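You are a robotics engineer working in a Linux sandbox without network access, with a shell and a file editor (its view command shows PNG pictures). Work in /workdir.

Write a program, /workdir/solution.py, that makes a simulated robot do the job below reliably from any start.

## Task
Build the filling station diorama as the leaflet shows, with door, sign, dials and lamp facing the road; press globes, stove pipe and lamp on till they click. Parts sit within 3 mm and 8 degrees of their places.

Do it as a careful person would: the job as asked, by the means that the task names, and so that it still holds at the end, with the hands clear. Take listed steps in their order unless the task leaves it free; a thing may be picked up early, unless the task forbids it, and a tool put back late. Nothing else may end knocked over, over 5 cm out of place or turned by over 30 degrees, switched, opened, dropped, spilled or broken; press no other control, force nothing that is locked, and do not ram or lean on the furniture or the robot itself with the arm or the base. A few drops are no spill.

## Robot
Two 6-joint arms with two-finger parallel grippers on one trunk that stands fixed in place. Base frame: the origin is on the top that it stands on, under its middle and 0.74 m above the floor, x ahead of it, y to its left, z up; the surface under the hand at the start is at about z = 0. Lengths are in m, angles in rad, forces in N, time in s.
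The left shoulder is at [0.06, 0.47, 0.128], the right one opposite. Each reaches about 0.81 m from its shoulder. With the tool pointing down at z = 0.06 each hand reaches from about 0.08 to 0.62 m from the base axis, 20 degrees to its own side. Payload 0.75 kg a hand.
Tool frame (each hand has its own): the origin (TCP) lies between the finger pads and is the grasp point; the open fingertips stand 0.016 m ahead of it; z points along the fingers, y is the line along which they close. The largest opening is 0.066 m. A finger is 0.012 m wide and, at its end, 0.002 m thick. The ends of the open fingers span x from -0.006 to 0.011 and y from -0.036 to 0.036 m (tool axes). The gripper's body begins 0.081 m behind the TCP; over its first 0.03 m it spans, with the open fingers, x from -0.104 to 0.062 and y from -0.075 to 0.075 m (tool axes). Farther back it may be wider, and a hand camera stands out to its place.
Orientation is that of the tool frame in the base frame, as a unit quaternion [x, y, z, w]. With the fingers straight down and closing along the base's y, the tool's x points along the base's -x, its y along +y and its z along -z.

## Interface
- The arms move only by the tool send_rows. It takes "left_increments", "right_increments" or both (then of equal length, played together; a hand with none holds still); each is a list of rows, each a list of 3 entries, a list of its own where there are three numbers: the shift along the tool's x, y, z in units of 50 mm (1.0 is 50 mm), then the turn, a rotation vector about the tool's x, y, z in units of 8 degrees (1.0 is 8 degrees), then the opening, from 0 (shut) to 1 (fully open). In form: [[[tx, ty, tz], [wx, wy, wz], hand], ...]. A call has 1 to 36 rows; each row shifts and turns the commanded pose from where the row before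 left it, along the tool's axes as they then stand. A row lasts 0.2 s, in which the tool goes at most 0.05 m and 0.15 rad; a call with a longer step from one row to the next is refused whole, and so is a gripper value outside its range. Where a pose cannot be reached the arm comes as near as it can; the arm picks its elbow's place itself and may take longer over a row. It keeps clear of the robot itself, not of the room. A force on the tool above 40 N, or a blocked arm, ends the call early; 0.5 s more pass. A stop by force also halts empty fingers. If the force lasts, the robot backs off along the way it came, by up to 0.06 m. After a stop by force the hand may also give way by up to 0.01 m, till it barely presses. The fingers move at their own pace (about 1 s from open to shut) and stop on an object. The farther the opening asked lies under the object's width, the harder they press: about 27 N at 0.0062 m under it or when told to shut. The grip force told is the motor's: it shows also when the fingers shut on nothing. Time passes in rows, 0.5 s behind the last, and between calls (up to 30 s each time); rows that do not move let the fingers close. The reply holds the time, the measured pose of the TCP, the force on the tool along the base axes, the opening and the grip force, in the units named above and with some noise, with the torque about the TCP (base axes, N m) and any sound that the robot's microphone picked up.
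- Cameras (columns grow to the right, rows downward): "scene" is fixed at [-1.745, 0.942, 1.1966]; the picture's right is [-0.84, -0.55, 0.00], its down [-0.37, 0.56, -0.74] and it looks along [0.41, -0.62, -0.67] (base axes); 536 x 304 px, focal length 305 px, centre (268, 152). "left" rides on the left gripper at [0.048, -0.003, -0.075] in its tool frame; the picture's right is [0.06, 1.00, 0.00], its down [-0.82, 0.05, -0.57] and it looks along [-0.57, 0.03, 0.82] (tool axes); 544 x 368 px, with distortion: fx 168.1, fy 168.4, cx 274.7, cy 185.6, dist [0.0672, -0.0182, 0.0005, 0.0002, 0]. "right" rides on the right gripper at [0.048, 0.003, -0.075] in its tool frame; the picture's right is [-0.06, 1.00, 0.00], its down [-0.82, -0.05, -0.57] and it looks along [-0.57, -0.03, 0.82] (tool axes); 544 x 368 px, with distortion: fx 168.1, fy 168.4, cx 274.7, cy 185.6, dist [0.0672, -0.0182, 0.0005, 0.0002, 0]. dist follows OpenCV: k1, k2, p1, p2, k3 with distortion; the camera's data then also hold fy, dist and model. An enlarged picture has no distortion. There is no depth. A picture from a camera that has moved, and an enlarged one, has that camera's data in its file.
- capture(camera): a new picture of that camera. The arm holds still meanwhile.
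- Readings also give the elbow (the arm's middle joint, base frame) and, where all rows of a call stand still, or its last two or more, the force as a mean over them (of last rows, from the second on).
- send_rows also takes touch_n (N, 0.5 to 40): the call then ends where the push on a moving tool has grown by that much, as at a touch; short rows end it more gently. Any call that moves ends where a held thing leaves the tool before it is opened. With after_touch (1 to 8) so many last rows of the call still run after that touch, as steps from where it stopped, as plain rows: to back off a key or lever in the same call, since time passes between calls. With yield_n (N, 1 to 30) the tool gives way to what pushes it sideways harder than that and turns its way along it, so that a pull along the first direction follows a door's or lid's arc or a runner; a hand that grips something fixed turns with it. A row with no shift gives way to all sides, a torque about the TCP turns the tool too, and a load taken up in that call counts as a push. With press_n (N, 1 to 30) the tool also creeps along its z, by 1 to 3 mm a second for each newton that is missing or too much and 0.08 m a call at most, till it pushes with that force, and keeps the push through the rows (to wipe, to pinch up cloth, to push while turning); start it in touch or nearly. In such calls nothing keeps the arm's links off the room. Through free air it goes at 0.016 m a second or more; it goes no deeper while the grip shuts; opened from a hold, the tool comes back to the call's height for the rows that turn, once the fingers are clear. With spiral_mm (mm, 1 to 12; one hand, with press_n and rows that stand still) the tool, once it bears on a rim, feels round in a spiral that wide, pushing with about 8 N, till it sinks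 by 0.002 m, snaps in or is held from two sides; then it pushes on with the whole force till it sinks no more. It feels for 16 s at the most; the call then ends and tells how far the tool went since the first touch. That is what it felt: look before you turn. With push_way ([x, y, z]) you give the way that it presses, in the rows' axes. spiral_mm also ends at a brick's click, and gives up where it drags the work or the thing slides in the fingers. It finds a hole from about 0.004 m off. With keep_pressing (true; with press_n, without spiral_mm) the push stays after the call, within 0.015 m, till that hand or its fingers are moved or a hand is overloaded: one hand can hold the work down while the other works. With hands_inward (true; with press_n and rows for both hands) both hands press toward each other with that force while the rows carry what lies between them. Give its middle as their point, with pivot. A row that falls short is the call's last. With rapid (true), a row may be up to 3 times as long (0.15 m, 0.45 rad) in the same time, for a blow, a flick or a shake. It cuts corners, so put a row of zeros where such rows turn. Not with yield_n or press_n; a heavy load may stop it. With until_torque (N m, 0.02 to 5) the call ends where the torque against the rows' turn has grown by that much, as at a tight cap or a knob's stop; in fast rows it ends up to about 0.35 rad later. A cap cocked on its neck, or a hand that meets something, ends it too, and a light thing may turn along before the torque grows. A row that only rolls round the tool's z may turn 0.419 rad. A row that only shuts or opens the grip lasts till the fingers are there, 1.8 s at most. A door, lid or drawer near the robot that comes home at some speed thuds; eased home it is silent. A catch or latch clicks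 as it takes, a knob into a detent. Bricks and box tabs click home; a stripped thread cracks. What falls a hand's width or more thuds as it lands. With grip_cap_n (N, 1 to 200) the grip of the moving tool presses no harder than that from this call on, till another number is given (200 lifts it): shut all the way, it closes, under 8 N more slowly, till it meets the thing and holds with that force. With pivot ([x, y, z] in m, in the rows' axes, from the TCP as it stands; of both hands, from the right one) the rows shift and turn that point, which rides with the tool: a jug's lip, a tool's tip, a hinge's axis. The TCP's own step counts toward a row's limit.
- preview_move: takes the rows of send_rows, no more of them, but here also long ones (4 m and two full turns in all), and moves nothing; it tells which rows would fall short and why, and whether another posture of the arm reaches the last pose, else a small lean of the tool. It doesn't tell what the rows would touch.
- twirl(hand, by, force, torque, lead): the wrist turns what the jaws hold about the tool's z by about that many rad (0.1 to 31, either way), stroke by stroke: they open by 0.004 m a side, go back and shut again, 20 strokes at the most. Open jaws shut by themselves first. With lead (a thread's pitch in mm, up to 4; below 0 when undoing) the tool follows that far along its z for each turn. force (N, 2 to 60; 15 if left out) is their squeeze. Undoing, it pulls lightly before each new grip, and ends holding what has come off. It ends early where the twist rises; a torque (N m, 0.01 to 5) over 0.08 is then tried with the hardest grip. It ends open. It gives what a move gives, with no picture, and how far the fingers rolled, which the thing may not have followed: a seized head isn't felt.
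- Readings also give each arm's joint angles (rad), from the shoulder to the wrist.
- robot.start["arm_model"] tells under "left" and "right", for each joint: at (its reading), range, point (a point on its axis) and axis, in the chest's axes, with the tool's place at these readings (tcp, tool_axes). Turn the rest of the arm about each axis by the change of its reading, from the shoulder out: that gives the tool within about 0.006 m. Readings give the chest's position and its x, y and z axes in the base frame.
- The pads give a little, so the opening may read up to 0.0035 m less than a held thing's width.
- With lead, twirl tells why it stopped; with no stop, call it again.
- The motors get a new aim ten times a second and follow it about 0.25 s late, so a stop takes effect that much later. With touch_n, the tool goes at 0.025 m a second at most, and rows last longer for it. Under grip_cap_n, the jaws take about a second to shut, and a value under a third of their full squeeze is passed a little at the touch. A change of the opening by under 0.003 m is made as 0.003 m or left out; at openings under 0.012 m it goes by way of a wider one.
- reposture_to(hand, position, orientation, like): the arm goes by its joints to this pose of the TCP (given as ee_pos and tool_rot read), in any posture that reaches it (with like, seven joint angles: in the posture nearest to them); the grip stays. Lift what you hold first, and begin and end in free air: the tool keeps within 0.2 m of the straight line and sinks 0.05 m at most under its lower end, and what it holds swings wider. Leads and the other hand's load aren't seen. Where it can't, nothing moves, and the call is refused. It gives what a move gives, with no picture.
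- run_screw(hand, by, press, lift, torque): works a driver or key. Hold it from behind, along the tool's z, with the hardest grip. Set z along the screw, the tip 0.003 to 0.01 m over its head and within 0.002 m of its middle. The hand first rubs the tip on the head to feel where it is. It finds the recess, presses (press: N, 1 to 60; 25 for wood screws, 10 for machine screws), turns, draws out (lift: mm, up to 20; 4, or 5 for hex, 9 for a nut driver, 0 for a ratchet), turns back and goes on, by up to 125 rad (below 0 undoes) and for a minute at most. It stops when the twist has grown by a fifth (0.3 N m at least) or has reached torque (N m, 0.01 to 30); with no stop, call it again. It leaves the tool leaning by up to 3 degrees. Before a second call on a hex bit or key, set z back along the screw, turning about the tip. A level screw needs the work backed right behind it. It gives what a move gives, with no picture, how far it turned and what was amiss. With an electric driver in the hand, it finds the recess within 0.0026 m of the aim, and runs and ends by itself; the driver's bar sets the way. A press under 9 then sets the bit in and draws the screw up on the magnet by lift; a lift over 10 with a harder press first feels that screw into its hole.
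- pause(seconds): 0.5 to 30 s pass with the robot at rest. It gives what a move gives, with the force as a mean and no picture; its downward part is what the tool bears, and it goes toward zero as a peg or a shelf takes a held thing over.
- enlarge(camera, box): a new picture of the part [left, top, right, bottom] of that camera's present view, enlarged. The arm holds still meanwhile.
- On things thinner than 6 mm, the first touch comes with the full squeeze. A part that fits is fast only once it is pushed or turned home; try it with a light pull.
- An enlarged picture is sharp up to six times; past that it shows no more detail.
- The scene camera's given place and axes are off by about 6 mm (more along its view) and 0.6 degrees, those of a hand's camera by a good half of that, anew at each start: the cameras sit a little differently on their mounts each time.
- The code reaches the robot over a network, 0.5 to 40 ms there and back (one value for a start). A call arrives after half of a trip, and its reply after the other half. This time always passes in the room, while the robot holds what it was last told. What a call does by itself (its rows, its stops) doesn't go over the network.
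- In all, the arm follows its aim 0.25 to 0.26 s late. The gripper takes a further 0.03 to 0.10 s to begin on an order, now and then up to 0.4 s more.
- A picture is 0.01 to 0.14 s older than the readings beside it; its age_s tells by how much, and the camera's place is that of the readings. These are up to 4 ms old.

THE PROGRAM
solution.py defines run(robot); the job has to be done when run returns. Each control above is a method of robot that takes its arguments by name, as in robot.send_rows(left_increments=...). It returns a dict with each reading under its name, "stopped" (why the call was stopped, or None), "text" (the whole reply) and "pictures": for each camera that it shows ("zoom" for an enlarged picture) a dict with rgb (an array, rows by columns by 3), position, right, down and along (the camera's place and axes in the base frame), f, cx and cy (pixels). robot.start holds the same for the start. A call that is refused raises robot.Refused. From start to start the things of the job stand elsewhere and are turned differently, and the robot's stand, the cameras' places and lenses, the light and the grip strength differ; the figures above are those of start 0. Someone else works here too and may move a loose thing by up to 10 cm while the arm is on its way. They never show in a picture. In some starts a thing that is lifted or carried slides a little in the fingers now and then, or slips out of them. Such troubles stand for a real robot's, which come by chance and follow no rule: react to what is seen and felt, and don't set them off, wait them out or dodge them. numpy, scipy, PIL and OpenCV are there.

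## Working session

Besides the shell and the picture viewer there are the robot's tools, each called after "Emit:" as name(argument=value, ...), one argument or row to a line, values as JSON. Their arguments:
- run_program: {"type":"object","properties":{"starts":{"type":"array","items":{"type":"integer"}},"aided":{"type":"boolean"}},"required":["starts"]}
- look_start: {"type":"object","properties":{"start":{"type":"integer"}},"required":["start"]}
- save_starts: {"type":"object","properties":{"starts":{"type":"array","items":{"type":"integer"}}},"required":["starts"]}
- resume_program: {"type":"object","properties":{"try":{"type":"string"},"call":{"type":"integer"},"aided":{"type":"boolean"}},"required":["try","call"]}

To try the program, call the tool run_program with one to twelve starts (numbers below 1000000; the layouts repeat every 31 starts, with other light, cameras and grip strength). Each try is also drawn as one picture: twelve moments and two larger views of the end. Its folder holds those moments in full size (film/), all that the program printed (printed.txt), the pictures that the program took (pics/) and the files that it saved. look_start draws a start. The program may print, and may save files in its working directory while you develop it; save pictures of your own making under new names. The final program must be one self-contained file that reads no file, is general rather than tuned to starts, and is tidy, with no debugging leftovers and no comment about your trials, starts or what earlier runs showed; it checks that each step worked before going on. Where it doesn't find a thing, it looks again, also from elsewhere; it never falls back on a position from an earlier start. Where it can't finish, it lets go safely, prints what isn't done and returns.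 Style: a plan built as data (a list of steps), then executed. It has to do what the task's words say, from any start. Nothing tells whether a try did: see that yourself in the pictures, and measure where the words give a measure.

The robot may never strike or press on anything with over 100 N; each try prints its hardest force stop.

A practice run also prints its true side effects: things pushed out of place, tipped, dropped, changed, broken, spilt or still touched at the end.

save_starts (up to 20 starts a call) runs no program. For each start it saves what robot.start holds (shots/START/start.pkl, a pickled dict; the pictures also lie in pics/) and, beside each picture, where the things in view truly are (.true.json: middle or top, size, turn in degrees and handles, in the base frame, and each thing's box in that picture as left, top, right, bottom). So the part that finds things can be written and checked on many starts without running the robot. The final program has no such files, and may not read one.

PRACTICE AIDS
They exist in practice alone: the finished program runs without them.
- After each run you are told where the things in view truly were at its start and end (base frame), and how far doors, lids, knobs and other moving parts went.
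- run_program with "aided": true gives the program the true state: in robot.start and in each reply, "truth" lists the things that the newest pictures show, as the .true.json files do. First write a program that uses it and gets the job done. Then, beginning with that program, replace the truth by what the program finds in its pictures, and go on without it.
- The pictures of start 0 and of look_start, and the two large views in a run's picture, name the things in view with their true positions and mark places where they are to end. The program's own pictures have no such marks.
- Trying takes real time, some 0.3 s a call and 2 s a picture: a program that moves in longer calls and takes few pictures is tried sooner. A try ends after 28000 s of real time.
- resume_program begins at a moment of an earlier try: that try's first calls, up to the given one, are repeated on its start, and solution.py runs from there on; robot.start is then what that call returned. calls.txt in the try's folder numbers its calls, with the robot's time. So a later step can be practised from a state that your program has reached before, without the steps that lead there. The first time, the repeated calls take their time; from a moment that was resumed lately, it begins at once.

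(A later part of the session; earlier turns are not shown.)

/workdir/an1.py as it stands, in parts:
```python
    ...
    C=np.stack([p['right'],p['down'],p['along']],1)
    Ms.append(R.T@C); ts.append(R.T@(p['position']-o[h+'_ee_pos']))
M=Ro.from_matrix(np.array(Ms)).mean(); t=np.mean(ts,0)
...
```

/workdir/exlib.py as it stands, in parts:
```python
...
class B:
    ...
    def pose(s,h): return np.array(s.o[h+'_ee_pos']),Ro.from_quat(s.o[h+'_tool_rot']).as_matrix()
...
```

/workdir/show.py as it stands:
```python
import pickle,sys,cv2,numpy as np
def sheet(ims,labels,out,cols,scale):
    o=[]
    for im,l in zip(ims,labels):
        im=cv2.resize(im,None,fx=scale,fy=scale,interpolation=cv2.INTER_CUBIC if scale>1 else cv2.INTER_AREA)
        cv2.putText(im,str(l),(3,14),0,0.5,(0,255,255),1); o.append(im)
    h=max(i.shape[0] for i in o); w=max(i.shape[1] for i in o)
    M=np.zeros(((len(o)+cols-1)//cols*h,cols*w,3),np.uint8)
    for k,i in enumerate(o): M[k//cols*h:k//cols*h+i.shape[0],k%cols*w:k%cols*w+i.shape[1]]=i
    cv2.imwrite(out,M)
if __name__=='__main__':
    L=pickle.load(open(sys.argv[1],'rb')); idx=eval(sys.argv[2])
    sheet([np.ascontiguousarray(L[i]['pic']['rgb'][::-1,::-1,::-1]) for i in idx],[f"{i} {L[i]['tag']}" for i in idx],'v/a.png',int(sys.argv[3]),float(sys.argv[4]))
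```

View /workdir/v/b.png

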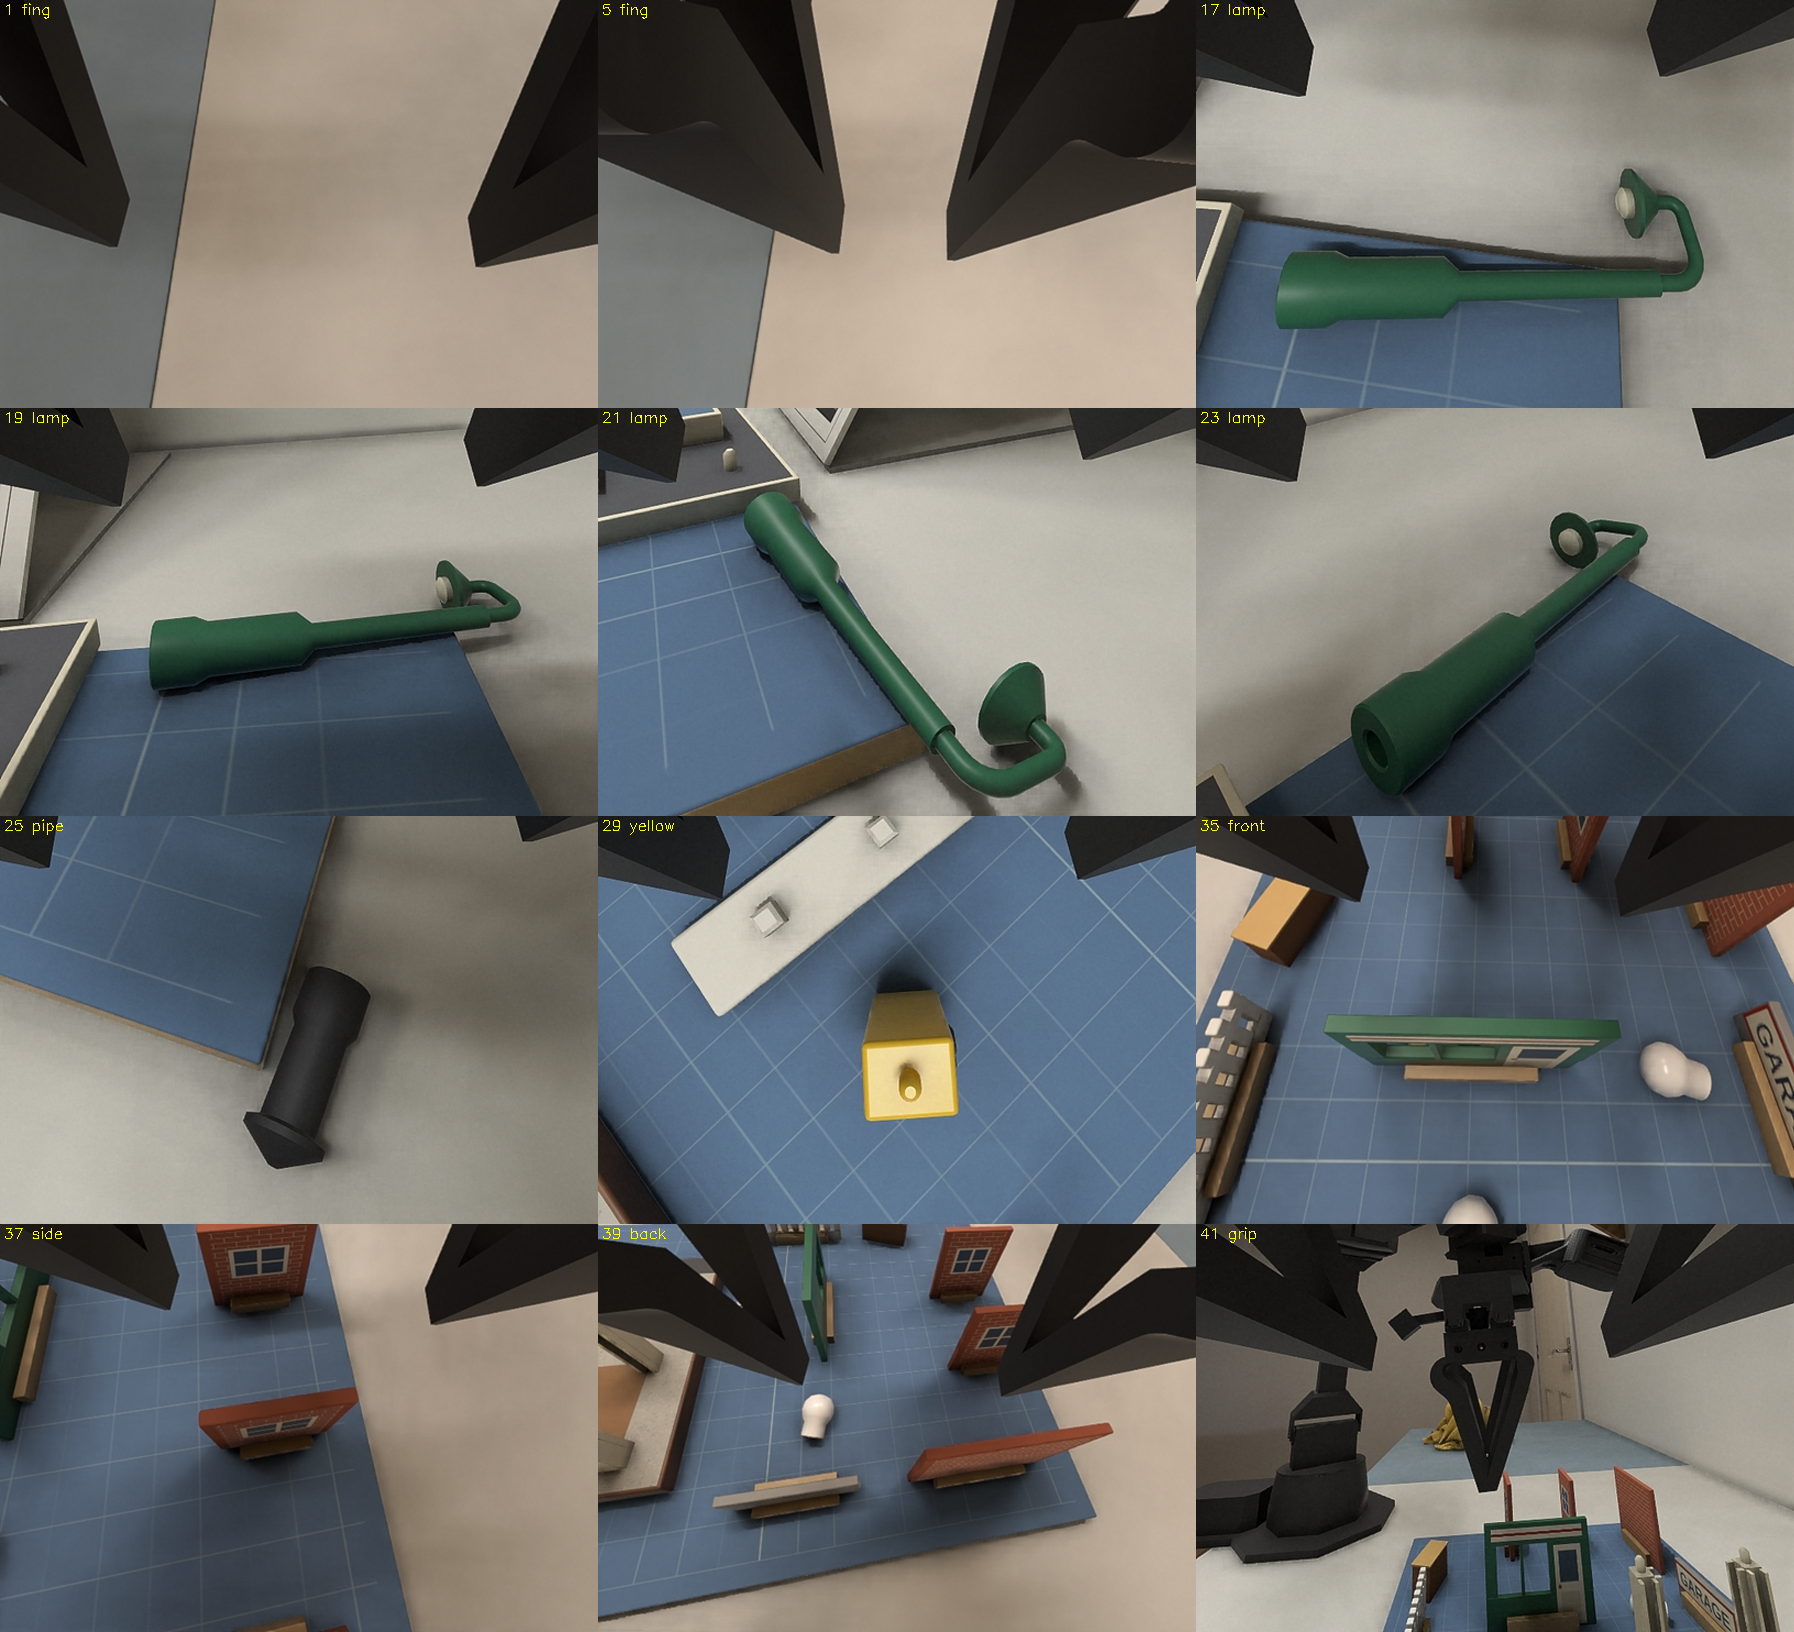

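View /workdir/v/a.png

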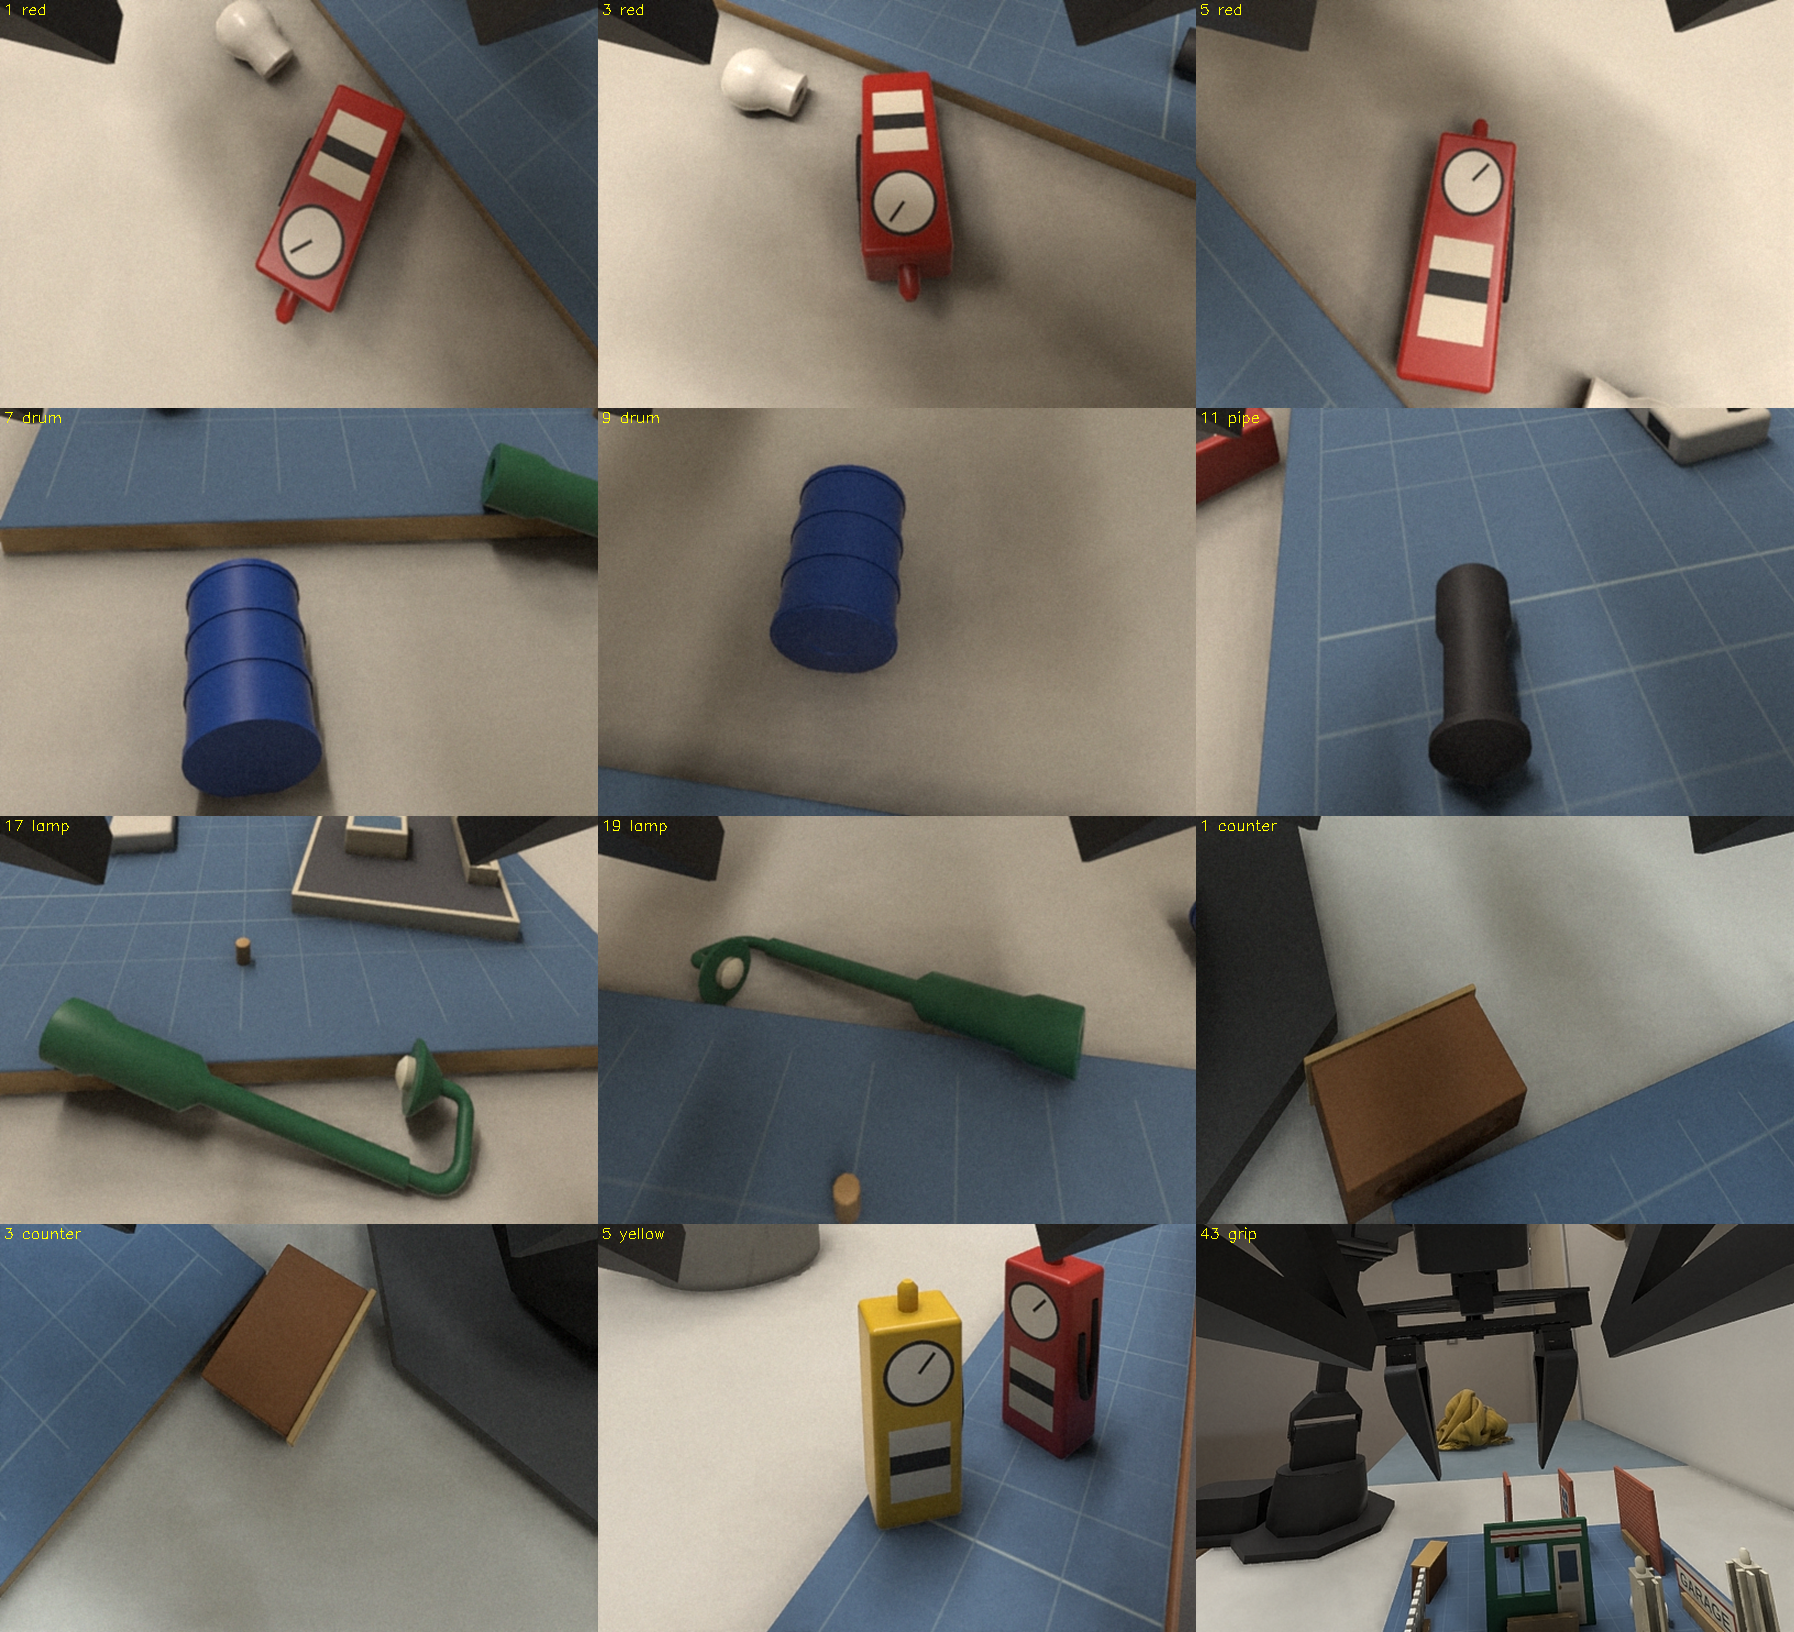

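```bash
mkdir -p /workdir/src; cd /workdir/src; cat > 00_head.py <<'E'
"""Builds the filling station diorama with two arms and their hand cameras.

Every part is modelled as a few convex solids. The models are fitted to the edges in the hand
cameras' pictures: to find the parts, to measure how the arms truly stand, and to line a held part
up with its place. Grasps and regrasps are searched for with the arms' kinematics and a model of
the gripper. The job itself is the list PLAN at the end of the file.
"""
from dataclasses import dataclass, field
from functools import lru_cache
from itertools import product

import cv2
import numpy as np
from scipy.spatial.transform import Rotation

MM = 0.001
DEG = np.pi / 180
X, Y, Z = np.eye(3)
HANDS = ("left", "right")

E
cat > 10_geom.py <<'E'

# ---------------------------------------------------------------- poses (4 x 4 matrices)

def frame(rot=None, pos=(0, 0, 0)):
    out = np.eye(4)
    if rot is not None:
        out[:3, :3] = rot
    out[:3, 3] = pos
    return out


def shift(x=0.0, y=0.0, z=0.0):
    return frame(pos=(x, y, z))


def spin(vector):
    return cv2.Rodrigues(np.array(vector, float))[0]


def turn(axis, angle):
    return frame(spin(np.asarray(axis) * angle))


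def rotvec(rot):
    return Rotation.from_matrix(rot[:3, :3]).as_rotvec()


def inv(pose):
    return frame(pose[:3, :3].T, -pose[:3, :3].T @ pose[:3, 3])


def apply(pose, points):
    return np.asarray(points) @ pose[:3, :3].T + pose[:3, 3]


def unit(v):
    return v / (np.linalg.norm(v, axis=-1, keepdims=True) + 1e-15)


def norm(v):
    return float(np.linalg.norm(v))


def nudge(step, about):
    """The motion that shifts the point `about` by step[:3] and turns by step[3:] around it."""
    rot = spin(step[3:])
    return frame(rot, about + step[:3] - rot @ about)


def gap(new, old, about):
    """The step for which nudge(step, about) @ old is new."""
    move = new @ inv(old)
    return np.r_[apply(move, about) - about, rotvec(move)]


def carry(offset):
    """Turns a small step about one point into the same step about a point `offset` from it."""
    out = np.eye(6)
    out[:3, 3:] = np.cross(np.eye(3), offset).T
    return out


def spread(metres, degrees):
    """Covariance of a step, from its standard deviations."""
    return np.diag(np.r_[np.ones(3) * metres, np.ones(3) * degrees * DEG] ** 2)


# ---------------------------------------------------------------- convex solids and bodies

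class Solid:
    """A convex solid spanned by a stack of rings (in mm), its edges rounded by `fillet`."""

    def __init__(self, rings, paint, fillet=0.0, crease=35.0, decal=False):
        v = np.asarray(rings, float) * MM
        nxt = np.roll(v, -1, axis=1)
        self.paint, self.fillet, self.decal = PAINTS.index(paint), fillet * MM, decal
        self.points = v.reshape(-1, 3)
        self.middle = self.points.mean(0)
        self.radius = np.linalg.norm(self.points - self.middle, axis=1).max() + 2 * self.fillet
        sides = unit(np.cross(nxt[1:] - v[:-1], v[1:] - nxt[:-1]))
        caps = unit(np.cross(v - v.mean(1, keepdims=True), nxt - v).sum(1))[[0, -1]] * [[-1], [1]]
        if caps[1] @ (v[-1].mean(0) - v[0].mean(0)) < 0:
            sides, caps = -sides, -caps
        bands = np.concatenate([np.broadcast_to(caps[0], v[:1].shape), sides,
                                np.broadcast_to(caps[1], v[:1].shape)])
        edges = [np.stack([v, nxt, bands[:-1], bands[1:]], 2).reshape(-1, 4, 3),
                 np.stack([v[:-1], v[1:], np.roll(sides, 1, axis=1), sides], 2).reshape(-1, 4, 3)]
        self.edges = np.concatenate(edges)
        self.sharp = np.sum(self.edges[:, 2] * self.edges[:, 3], 1) < np.cos(crease * DEG)
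        self.normals = np.concatenate([sides.reshape(-1, 3), caps])
        if fillet:
            bevels = unit(self.edges[self.sharp, 2] + self.edges[self.sharp, 3])
            self.normals = np.concatenate([self.normals, bevels])
        self.offsets = (self.normals @ self.points.T).max(1) + self.fillet
        if decal:
            self.edges = np.stack([v[1], nxt[1], bands[-1], bands[-1]], 1)
            self.sharp = np.ones(len(self.edges), bool)

    def depth(self, points):
        """How far points lie outside the solid (a lower bound; negative inside)."""
        return (points @ self.normals.T - self.offsets).max(-1)


class Model:
    def __init__(self, solids):
        self.solids = solids
        self.firm = [s for s in solids if not s.decal]
        self.edges = np.concatenate([s.edges for s in solids])
        self.sharp = np.concatenate([s.sharp for s in solids])
        self.fillet = np.concatenate([np.full(len(s.edges), s.fillet) for s in solids])
        self.flat = np.concatenate([np.full(len(s.edges), s.decal) for s in solids])
        self.middles = np.array([s.middle for s in solids])
        self.radii = np.array([s.radius for s in solids])
        self.points = np.concatenate([s.points for s in self.firm])
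        self.pad = np.concatenate([np.full(len(s.points), s.fillet) for s in self.firm])
        self.low = (self.points - self.pad[:, None]).min(0)
        self.high = (self.points + self.pad[:, None]).max(0)
        self.middle = (self.low + self.high) / 2
        self.radius = np.linalg.norm(self.points - self.middle, axis=1).max() + self.pad.max()


@dataclass(eq=False)
class Body:
    model: Model
    pose: np.ndarray

    @property
    def middle(self):
        return apply(self.pose, self.model.middle)


def cast(bodies, eye, rays):
    """For unit rays from one point: distance, paint, normal and body number of what each hits."""
    count = len(rays)
    dist, paint = np.full(count, np.inf), np.full(count, -1)
    normal, owner = np.zeros((count, 3)), np.full(count, -1)
    for number, body in enumerate(bodies):
        rot, model = body.pose[:3, :3], body.model
        start, ways = (eye - body.pose[:3, 3]) @ rot, rays @ rot
        towards = model.middle - start
        if towards @ towards > model.radius ** 2 and \
                (ways @ towards).max(initial=0) ** 2 < towards @ towards - model.radius ** 2:
            continue
        towards = model.middles - start
        beyond = np.sum(towards ** 2, 1) - model.radii ** 2
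        near = towards @ ways.T > np.where(beyond > 0, np.sqrt(np.abs(beyond)), -np.inf)[:, None]
        for k in np.flatnonzero(near.any(1)):
            solid, which = model.solids[k], np.flatnonzero(near[k])
            slope = ways[which] @ solid.normals.T + 1e-14
            reach = (solid.offsets - solid.normals @ start) / slope
            entry = np.where(slope < 0, reach, -np.inf)
            face = entry.argmax(1)
            first = entry[np.arange(len(which)), face]
            hit = (first > 0) & (first < np.where(slope > 0, reach, np.inf).min(1)) & (first < dist[which])
            which = which[hit]
            dist[which], paint[which], owner[which] = first[hit], solid.paint, number
            normal[which] = solid.normals[face[hit]] @ rot.T
    return dist, paint, normal, owner


def clearance(bodies, points, horizon=0.03):
    """For each point the distance to the nearest body, capped at `horizon`."""
    out = np.full(len(points), horizon)
    centre = points.mean(0)
    extent = np.sqrt(np.sum((points - centre) ** 2, 1).max())
    for body in bodies:
        if norm(body.middle - centre) > extent + body.model.radius + horizon:
            continue
        local = (points - body.pose[:3, 3]) @ body.pose[:3, :3]
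        close = np.flatnonzero(np.all((local > body.model.low - horizon) & (local < body.model.high + horizon), 1))
        if len(close):
            for solid in body.model.firm:
                out[close] = np.minimum(out[close], solid.depth(local[close]))
    return out


def box(x, y, z, paint, fillet=0.0):
    """A box between the given bounds (mm); a single number stands for plus and minus that."""
    (x0, x1), (y0, y1), (z0, z1) = (np.sort(np.ones(2) * b if np.ndim(b) else [-b, b]) + [fillet, -fillet]
                                    for b in (x, y, z))
    ring = [(x0, y0), (x1, y0), (x1, y1), (x0, y1)]
    return Solid([[(*p, h) for p in ring] for h in (z0, z1)], paint, fillet)


def lathe(profile, paint, at=(0, 0, 0), sides=24, rot=np.eye(3), crease=35.0):
    """A solid of revolution from (radius, height) pairs; with four sides a square prism."""
    angle = (np.arange(sides) + 0.5) * 2 * np.pi / sides
    scale = np.sqrt(2) if sides == 4 else 1.0
    rings = [np.c_[scale * r * np.cos(angle), scale * r * np.sin(angle), np.full(sides, h)] for r, h in profile]
    return Solid(np.array(rings) @ rot.T + at, paint, crease=crease)


def rod(a, b, radius, paint):
    way = np.subtract(b, a)
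    rot = Rotation.align_vectors([way], [Z])[0].as_matrix()
    return lathe([(radius, 0), (radius, norm(way))], paint, a, 12, rot, 100)


def decal(face, level, outline, paint, layer=1):
    """A painted patch on a face ("+z", "-y" ...) at that level; outline: two spans, or a polygon."""
    if len(outline) == 2:
        (a0, a1), (b0, b1) = (b if np.ndim(b) else (-b, b) for b in outline)
        outline = [(a0, b0), (a1, b0), (a1, b1), (a0, b1)]
    axis, lift = "xyz".index(face[1]), (0.01 if face[0] == "+" else -0.01) * layer
    return Solid([np.insert(np.array(outline, float), axis, h, axis=1) for h in (level, level + lift)],
                 paint, decal=True)


def disc(a, b, radius):
    angle = np.arange(24) * np.pi / 12
    return np.c_[a + radius * np.cos(angle), b + radius * np.sin(angle)]

E
cat > 30_vision.py <<'E'

# ---------------------------------------------------------------- pictures and edge fitting

def tone(rgb):
    return np.log(np.asarray(rgb, np.float32) + 14.0)


class View:
    """One picture as a pinhole camera sees it; `pose` is the camera's place in the room."""

    def __init__(self, picture):
        rgb = picture["rgb"]
        self.size = np.array(rgb.shape[1::-1])
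        self.f = float(picture["f"])
        self.centre = np.array([picture["cx"], picture["cy"]]) - 0.5
        if "dist" in picture:
            given = np.array([[self.f, 0, self.centre[0]], [0, picture["fy"], self.centre[1]], [0, 0, 1]])
            plain = np.array([[self.f, 0, self.centre[0]], [0, self.f, self.centre[1]], [0, 0, 1]])
            maps = cv2.initUndistortRectifyMap(given, np.array(picture["dist"], float), None, plain,
                                               tuple(int(n) for n in self.size), cv2.CV_32FC1)
            rgb = cv2.remap(rgb, *maps, cv2.INTER_CUBIC, borderMode=cv2.BORDER_REPLICATE)
        self.rgb = rgb
        self.soft = cv2.GaussianBlur(rgb.astype(np.float32), (0, 0), 0.7)
        self.margin = 12 if "dist" in picture else 3
        axes = np.stack([picture[k] for k in ("right", "down", "along")], 1)
        self.pose = frame(Rotation.from_matrix(axes).as_matrix(), picture["position"])
        self.gain = np.ones(3, np.float32)
        self.hand = []

    @property
    def eye(self):
        return self.pose[:3, 3]

    def project(self, points):
        local = (points - self.eye) @ self.pose[:3, :3]
        depth = np.maximum(local[..., 2:], 1e-4)
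        return self.centre + self.f * local[..., :2] / depth, depth[..., 0]

    def rays(self, pixels):
        return unit(np.c_[(pixels - self.centre) / self.f, np.ones(len(pixels))]) @ self.pose[:3, :3].T

    def inside(self, pixels, margin=0):
        edge = self.margin + margin
        return np.all((pixels > edge) & (pixels < self.size - 1 - edge), -1)

    def colours(self, pixels):
        grid = np.asarray(pixels, np.float32).reshape(len(pixels), -1, 2)
        got = [cv2.remap(self.soft, grid[k:k + 30000], None, cv2.INTER_LINEAR, borderMode=cv2.BORDER_REPLICATE)
               for k in range(0, len(grid), 30000)]
        return np.concatenate(got).reshape(*pixels.shape[:-1], 3) * self.gain

    def grid(self, step):
        u, v = np.meshgrid(*(np.arange(self.margin, n - self.margin, step, dtype=float) for n in self.size))
        return np.c_[u.ravel(), v.ravel()]

    def balance(self, bodies):
        """Sets exposure and white balance by the large level surfaces in view."""
        pixels = self.grid(14)
        _, paint, normal, _ = cast(bodies + self.hand, self.eye, self.rays(pixels))
        use = np.isin(paint, GROUND_PAINTS) & (normal[:, 2] > 0.9)
        if use.sum() > 15:
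            ratio = np.log(PAINT_RGB[paint[use]] / (self.colours(pixels[use]) + 1))
            level = ratio.mean(1, keepdims=True)
            self.gain *= np.exp(np.median(level) + np.median(ratio - level, 0)).astype(np.float32)


def likeness(tones, paint):
    """How well colours (as tones) suit the paints, from 0 to 1; paint -1 suits everything fairly."""
    diff = tones - PAINT_TONE[paint]
    level = diff.mean(-1)
    hue = diff - level[..., None]
    axis = PAINT_HUE[paint]
    along = np.sum(hue * axis, -1)
    across = np.sum(hue * hue, -1) - along ** 2
    dark, bright, fade, stray = np.moveaxis(PAINT_RANGE[paint], -1, 0)
    over = np.maximum(np.maximum(level - bright, -dark - level), 0)
    value = np.exp(-0.5 * (across / stray ** 2 + (along / fade) ** 2 + (over / 0.22) ** 2))
    return np.where(paint < 0, 0.6, value)


@dataclass
class Outline:
    """Points on a body's visible edges, with the picture's normal and the paint on either side."""
    points: np.ndarray
    normals: np.ndarray
    paints: np.ndarray
    weights: np.ndarray
    edge: np.ndarray
    part: np.ndarray


def outline(view, body, others, spacing):
    model, rot = body.model, body.pose[:3, :3]
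    to_camera = inv(view.pose) @ body.pose
    sight = apply(inv(body.pose), view.eye) - model.edges[:, 0]
    facing = np.einsum("eij,ej->ei", model.edges[:, 2:], sight) > model.fillet[:, None]
    rim = facing[:, 0] ^ facing[:, 1]
    edge = np.flatnonzero(rim | (facing[:, 0] & model.sharp))
    a, b = apply(to_camera, model.edges[edge, 0]), apply(to_camera, model.edges[edge, 1])
    low, high = -view.centre / view.f, (view.size - view.centre) / view.f
    walls = np.array([[1, 0, -low[0]], [-1, 0, high[0]], [0, 1, -low[1]], [0, -1, high[1]], [0, 0, 1]])
    at_a, at_b = (p @ walls.T - [0, 0, 0, 0, 0.02] for p in (a, b))
    cut = at_a / (at_a - at_b + 1e-15)
    t0, t1 = np.where(at_a < 0, cut, 0).max(1), np.where(at_b < 0, cut, 1).min(1)
    keep = (t1 > t0) & ~np.any((at_a < 0) & (at_b < 0), 1)
    edge, t0, t1, a, b = edge[keep], t0[keep], t1[keep], a[keep], b[keep]
    a, b = a + t0[:, None] * (b - a), a + t1[:, None] * (b - a)
    along = view.f * (b[:, :2] / b[:, 2:] - a[:, :2] / a[:, 2:])
    length = np.linalg.norm(along, axis=1)
    count = np.floor(np.minimum(length / spacing, 3 * np.sqrt(length / spacing)) + (edge * 0.618) % 1).astype(int)
    k = np.repeat(np.arange(len(edge)), count)
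    s = (np.arange(len(k)) - np.repeat(np.cumsum(count) - count, count) + 0.5) / count[k]
    s = s * a[k, 2] / (s * a[k, 2] + (1 - s) * b[k, 2])
    part, edge = t0[k] + s * (t1 - t0)[k], edge[k]
    first, last, side, other = np.moveaxis(model.edges[edge], 1, 0)
    outward = unit(np.cross(last - first, sight[edge]))
    outward *= np.sign(np.sum(outward * (side + other), 1, keepdims=True))
    outward = np.where(rim[edge, None], outward, unit(side + other))
    points = first + part[:, None] * (last - first) + model.fillet[edge, None] * outward
    normals = unit(along[k, ::-1] * [1, -1])
    world = apply(body.pose, points)
    pixels, depth = view.project(world)
    aside = (1.2 + 0.12 * model.fillet[edge] * view.f / depth)[:, None] * normals
    probes = np.concatenate([pixels - aside, pixels + aside, pixels])
    dist, paint, normal, owner = (x.reshape(3, len(k), *x.shape[1:])
                                  for x in cast([body] + others + view.hand, view.eye, view.rays(probes)))
    reach = np.linalg.norm(world - view.eye, axis=1)
    hidden = (dist[2] < reach - 0.5 * MM - 2 * model.fillet[edge]) | np.any(owner[:2] > len(others), 0)
    alike = paint[0] == paint[1]
    seam = alike & (np.sum(normal[0] * normal[1], 1) > 0.85) & (np.abs(dist[0] - dist[1]) < 4 * MM)
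    keep = ~hidden & ~seam & np.any(owner[:2] == 0, 0) & view.inside(pixels)
    weights = np.where(alike, 0.4, 1.0) * np.where(rim[edge] | model.flat[edge], 1.0, 0.6)
    weights *= PAINT_TRUST[paint[:2]].min(0)
    keep &= weights > 0
    return Outline(points[keep], normals[keep], paint[:2].T[keep], weights[keep], edge[keep], part[keep])


def probe(view, pixels, line, reach):
    """Looks along each normal for edges between the expected paints: their offsets and merits."""
    steps = np.arange(-reach - 5, reach + 6)
    tangents = line.normals[:, ::-1] * [1, -1]
    spots = pixels[:, None] + steps[:, None] * line.normals[:, None]
    colours = sum(view.colours(spots + d * tangents[:, None]) for d in (-1.3, 0.0, 1.3)) / 3
    tones = tone(colours)
    root = np.power(colours + 6, 0.8)
    slope = np.linalg.norm(root[:, 2:] - root[:, :-2], axis=2)
    left, mid, right = slope[:, 3:-5], slope[:, 4:-4], slope[:, 5:-3]
    offsets = steps[5:-5] + np.clip(0.5 * (left - right) / np.minimum(left + right - 2 * mid, -1e-6), -0.5, 0.5)
    near = (tones[:, 2:-8] + tones[:, 3:-7]) / 2, (tones[:, 7:-3] + tones[:, 8:-2]) / 2
    far = tones[:, :-10], tones[:, 10:]
    suits = [np.maximum(likeness(near[k], line.paints[:, k:k + 1]), 0.6 * likeness(far[k], line.paints[:, k:k + 1]))
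             for k in (0, 1)]
    contrast = np.sum((near[1] - near[0]) ** 2, 2)
    merit = (mid >= left) & (mid > right) & view.inside(spots[:, 5:-5])
    merit = merit * mid ** 2 / (mid ** 2 + 2.2 ** 2) * contrast / (contrast + 0.07 ** 2)
    merit *= (0.12 + 0.88 * suits[0]) * (0.12 + 0.88 * suits[1])
    best = np.argsort(-merit, axis=1)[:, :4]
    return np.take_along_axis(offsets, best, 1), np.take_along_axis(merit, best, 1)


@dataclass
class Fit:
    move: np.ndarray
    cov: np.ndarray
    support: float
    count: int


def fit(views, bodies, others, about, cov, origin=np.eye(4), spacing=7.0, loosest=25.0):
    """Finds the rigid motion of `bodies` that lays their edges on those in the views.

    The motion is expected near `origin`, with covariance `cov` about the point `about`.
    `others` only hide things and give the background. `support` tells how much of the outline
    was found in the end."""
    prior, move, doubt = np.linalg.inv(cov), np.eye(4), cov
    posterior, support, count = cov, 0.0, 0
    for stage in range(5):
        moved = [Body(b.model, move @ b.pose) for b in bodies]
        pivot = apply(move, about)
        rows = []
        for view, body in product(views, moved):
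            line = outline(view, body, [b for b in moved if b is not body] + others, spacing)
            if not len(line.points):
                continue
            world = apply(body.pose, line.points)
            pixels, depth = view.project(world)
            pull = np.c_[line.normals * view.f, -np.sum(line.normals * (pixels - view.centre), 1)]
            pull = (pull / depth[:, None]) @ view.pose[:3, :3].T
            jac = np.c_[pull, np.cross(world - pivot, pull)]
            floor = np.hypot(0.6, 0.12 * MM * view.f / depth)
            loose = np.minimum(np.sqrt(np.sum((jac @ doubt) * jac, 1)), loosest)
            reach = int(np.percentile(loose, 85) * 2.5 + 4)
            rows.append((jac, *probe(view, pixels, line, reach), line.weights, floor, loose))
        if not rows:
            return Fit(move, cov, 0.0, 0)
        jac, offsets, merit, weights, floor, loose = (np.concatenate(x) for x in zip(*rows))
        away = gap(move, origin, apply(origin, about))
        step = np.zeros(6)
        if stage == 0:
            step, loose = vote(jac, offsets, merit, weights, floor, away, cov)
        for share in (1.0, 0.7, 0.5, 0.3, 0.15, 0.0) if stage < 3 else (0.3, 0.0, 0.0):
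            sigma = np.hypot(floor, share * loose)[:, None]
            miss = offsets - (jac @ step)[:, None]
            belief = merit * np.exp(-0.5 * (miss / (1.4 * sigma)) ** 2)
            belief /= belief.sum(1, keepdims=True) + 0.12
            trust = belief.sum(1) * weights / (4 * sigma[:, 0] ** 2)
            aim = np.sum(belief * offsets, 1) / (belief.sum(1) + 1e-9)
            posterior = np.linalg.inv(prior + (jac.T * trust) @ jac)
            step = posterior @ (jac.T @ (trust * aim) - prior @ away)
        found = np.max(merit * np.exp(-0.5 * (miss / (2 * sigma)) ** 2), 1)
        support, count = float(found @ weights / weights.sum()), len(weights)
        move = nudge(step, pivot) @ move
        doubt = 9 * posterior + 0.1 * np.outer(step, step)
        if stage and np.percentile(np.abs(jac @ step) / floor, 90) < 0.4:
            break
    return Fit(move, posterior, support, count)


def vote(jac, offsets, merit, weights, floor, away, cov):
    """Random search for the step that most edge points agree on, and how loosely it is known."""
    rng = np.random.default_rng(0)
    some = rng.permutation(len(jac))[:260]
    root, prior = np.linalg.cholesky(cov), np.linalg.inv(cov)
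    loose = np.sqrt(np.sum((jac @ cov) * jac, 1))
    steps, scale = np.array([np.zeros(6), -away]), 1.0
    for scale in (1.2, 0.5, 0.22, 0.1):
        tries = np.concatenate([steps, np.repeat(steps, 480 // len(steps), 0)
                                + scale * rng.normal(size=(480 // len(steps) * len(steps), 6)) @ root.T])
        sigma = np.hypot(floor, 0.3 * scale * loose)[some, None]
        miss = (offsets[some] - (tries @ jac[some].T)[..., None]).astype(np.float32)
        agree = np.max(merit[some] / (1 + (miss / sigma) ** 2), 2) @ weights[some] / weights[some].sum()
        agree -= 0.004 * np.sum(((tries + away) @ prior) * (tries + away), 1)
        steps = tries[np.argsort(-agree)[:12]]
    return steps[0], 0.12 * loose

E
```

```text
(no output)
```

```bash
cd /workdir; ls -la; ls runs; wc -l src/*.py exlib.py show.py
```

```text
total 68
drwxr-xr-x  8 agent agent 4096 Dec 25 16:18 .
drwxr-xr-x 22 root  root  4096 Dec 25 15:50 ..
-rw-r--r--  1 agent agent  863 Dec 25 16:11 an1.py
-rw-r--r--  1 agent agent 3675 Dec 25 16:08 exlib.py
-rw-r--r--  1 agent agent  918 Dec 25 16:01 kin_test.py
-rw-r--r--  1 agent agent  788 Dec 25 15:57 mont.py
drwxr-xr-x  2 agent agent 4096 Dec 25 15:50 pics
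drwxr-xr-x 11 agent agent 4096 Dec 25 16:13 runs
drwxr-xr-x 33 agent agent 4096 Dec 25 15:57 shots
-rw-r--r--  1 agent agent  791 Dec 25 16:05 show.py
-rw-r--r--  1 agent agent 7431 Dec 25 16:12 solution.py
drwxr-xr-x  2 agent agent 4096 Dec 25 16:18 src
drwxr-xr-x  3 agent agent 4096 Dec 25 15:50 start0
-rw-r--r--  1 agent agent  628 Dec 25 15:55 tab.py
drwxr-xr-x  2 agent agent 4096 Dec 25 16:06 v
002_start1
004_start14
005_start14
006_start2
007_start17
008_start17
009_start1
009_start17
009_start2
   20 src/00_head.py
  212 src/10_geom.py
  235 src/30_vision.py
   74 exlib.py
   13 show.py
  554 total
```

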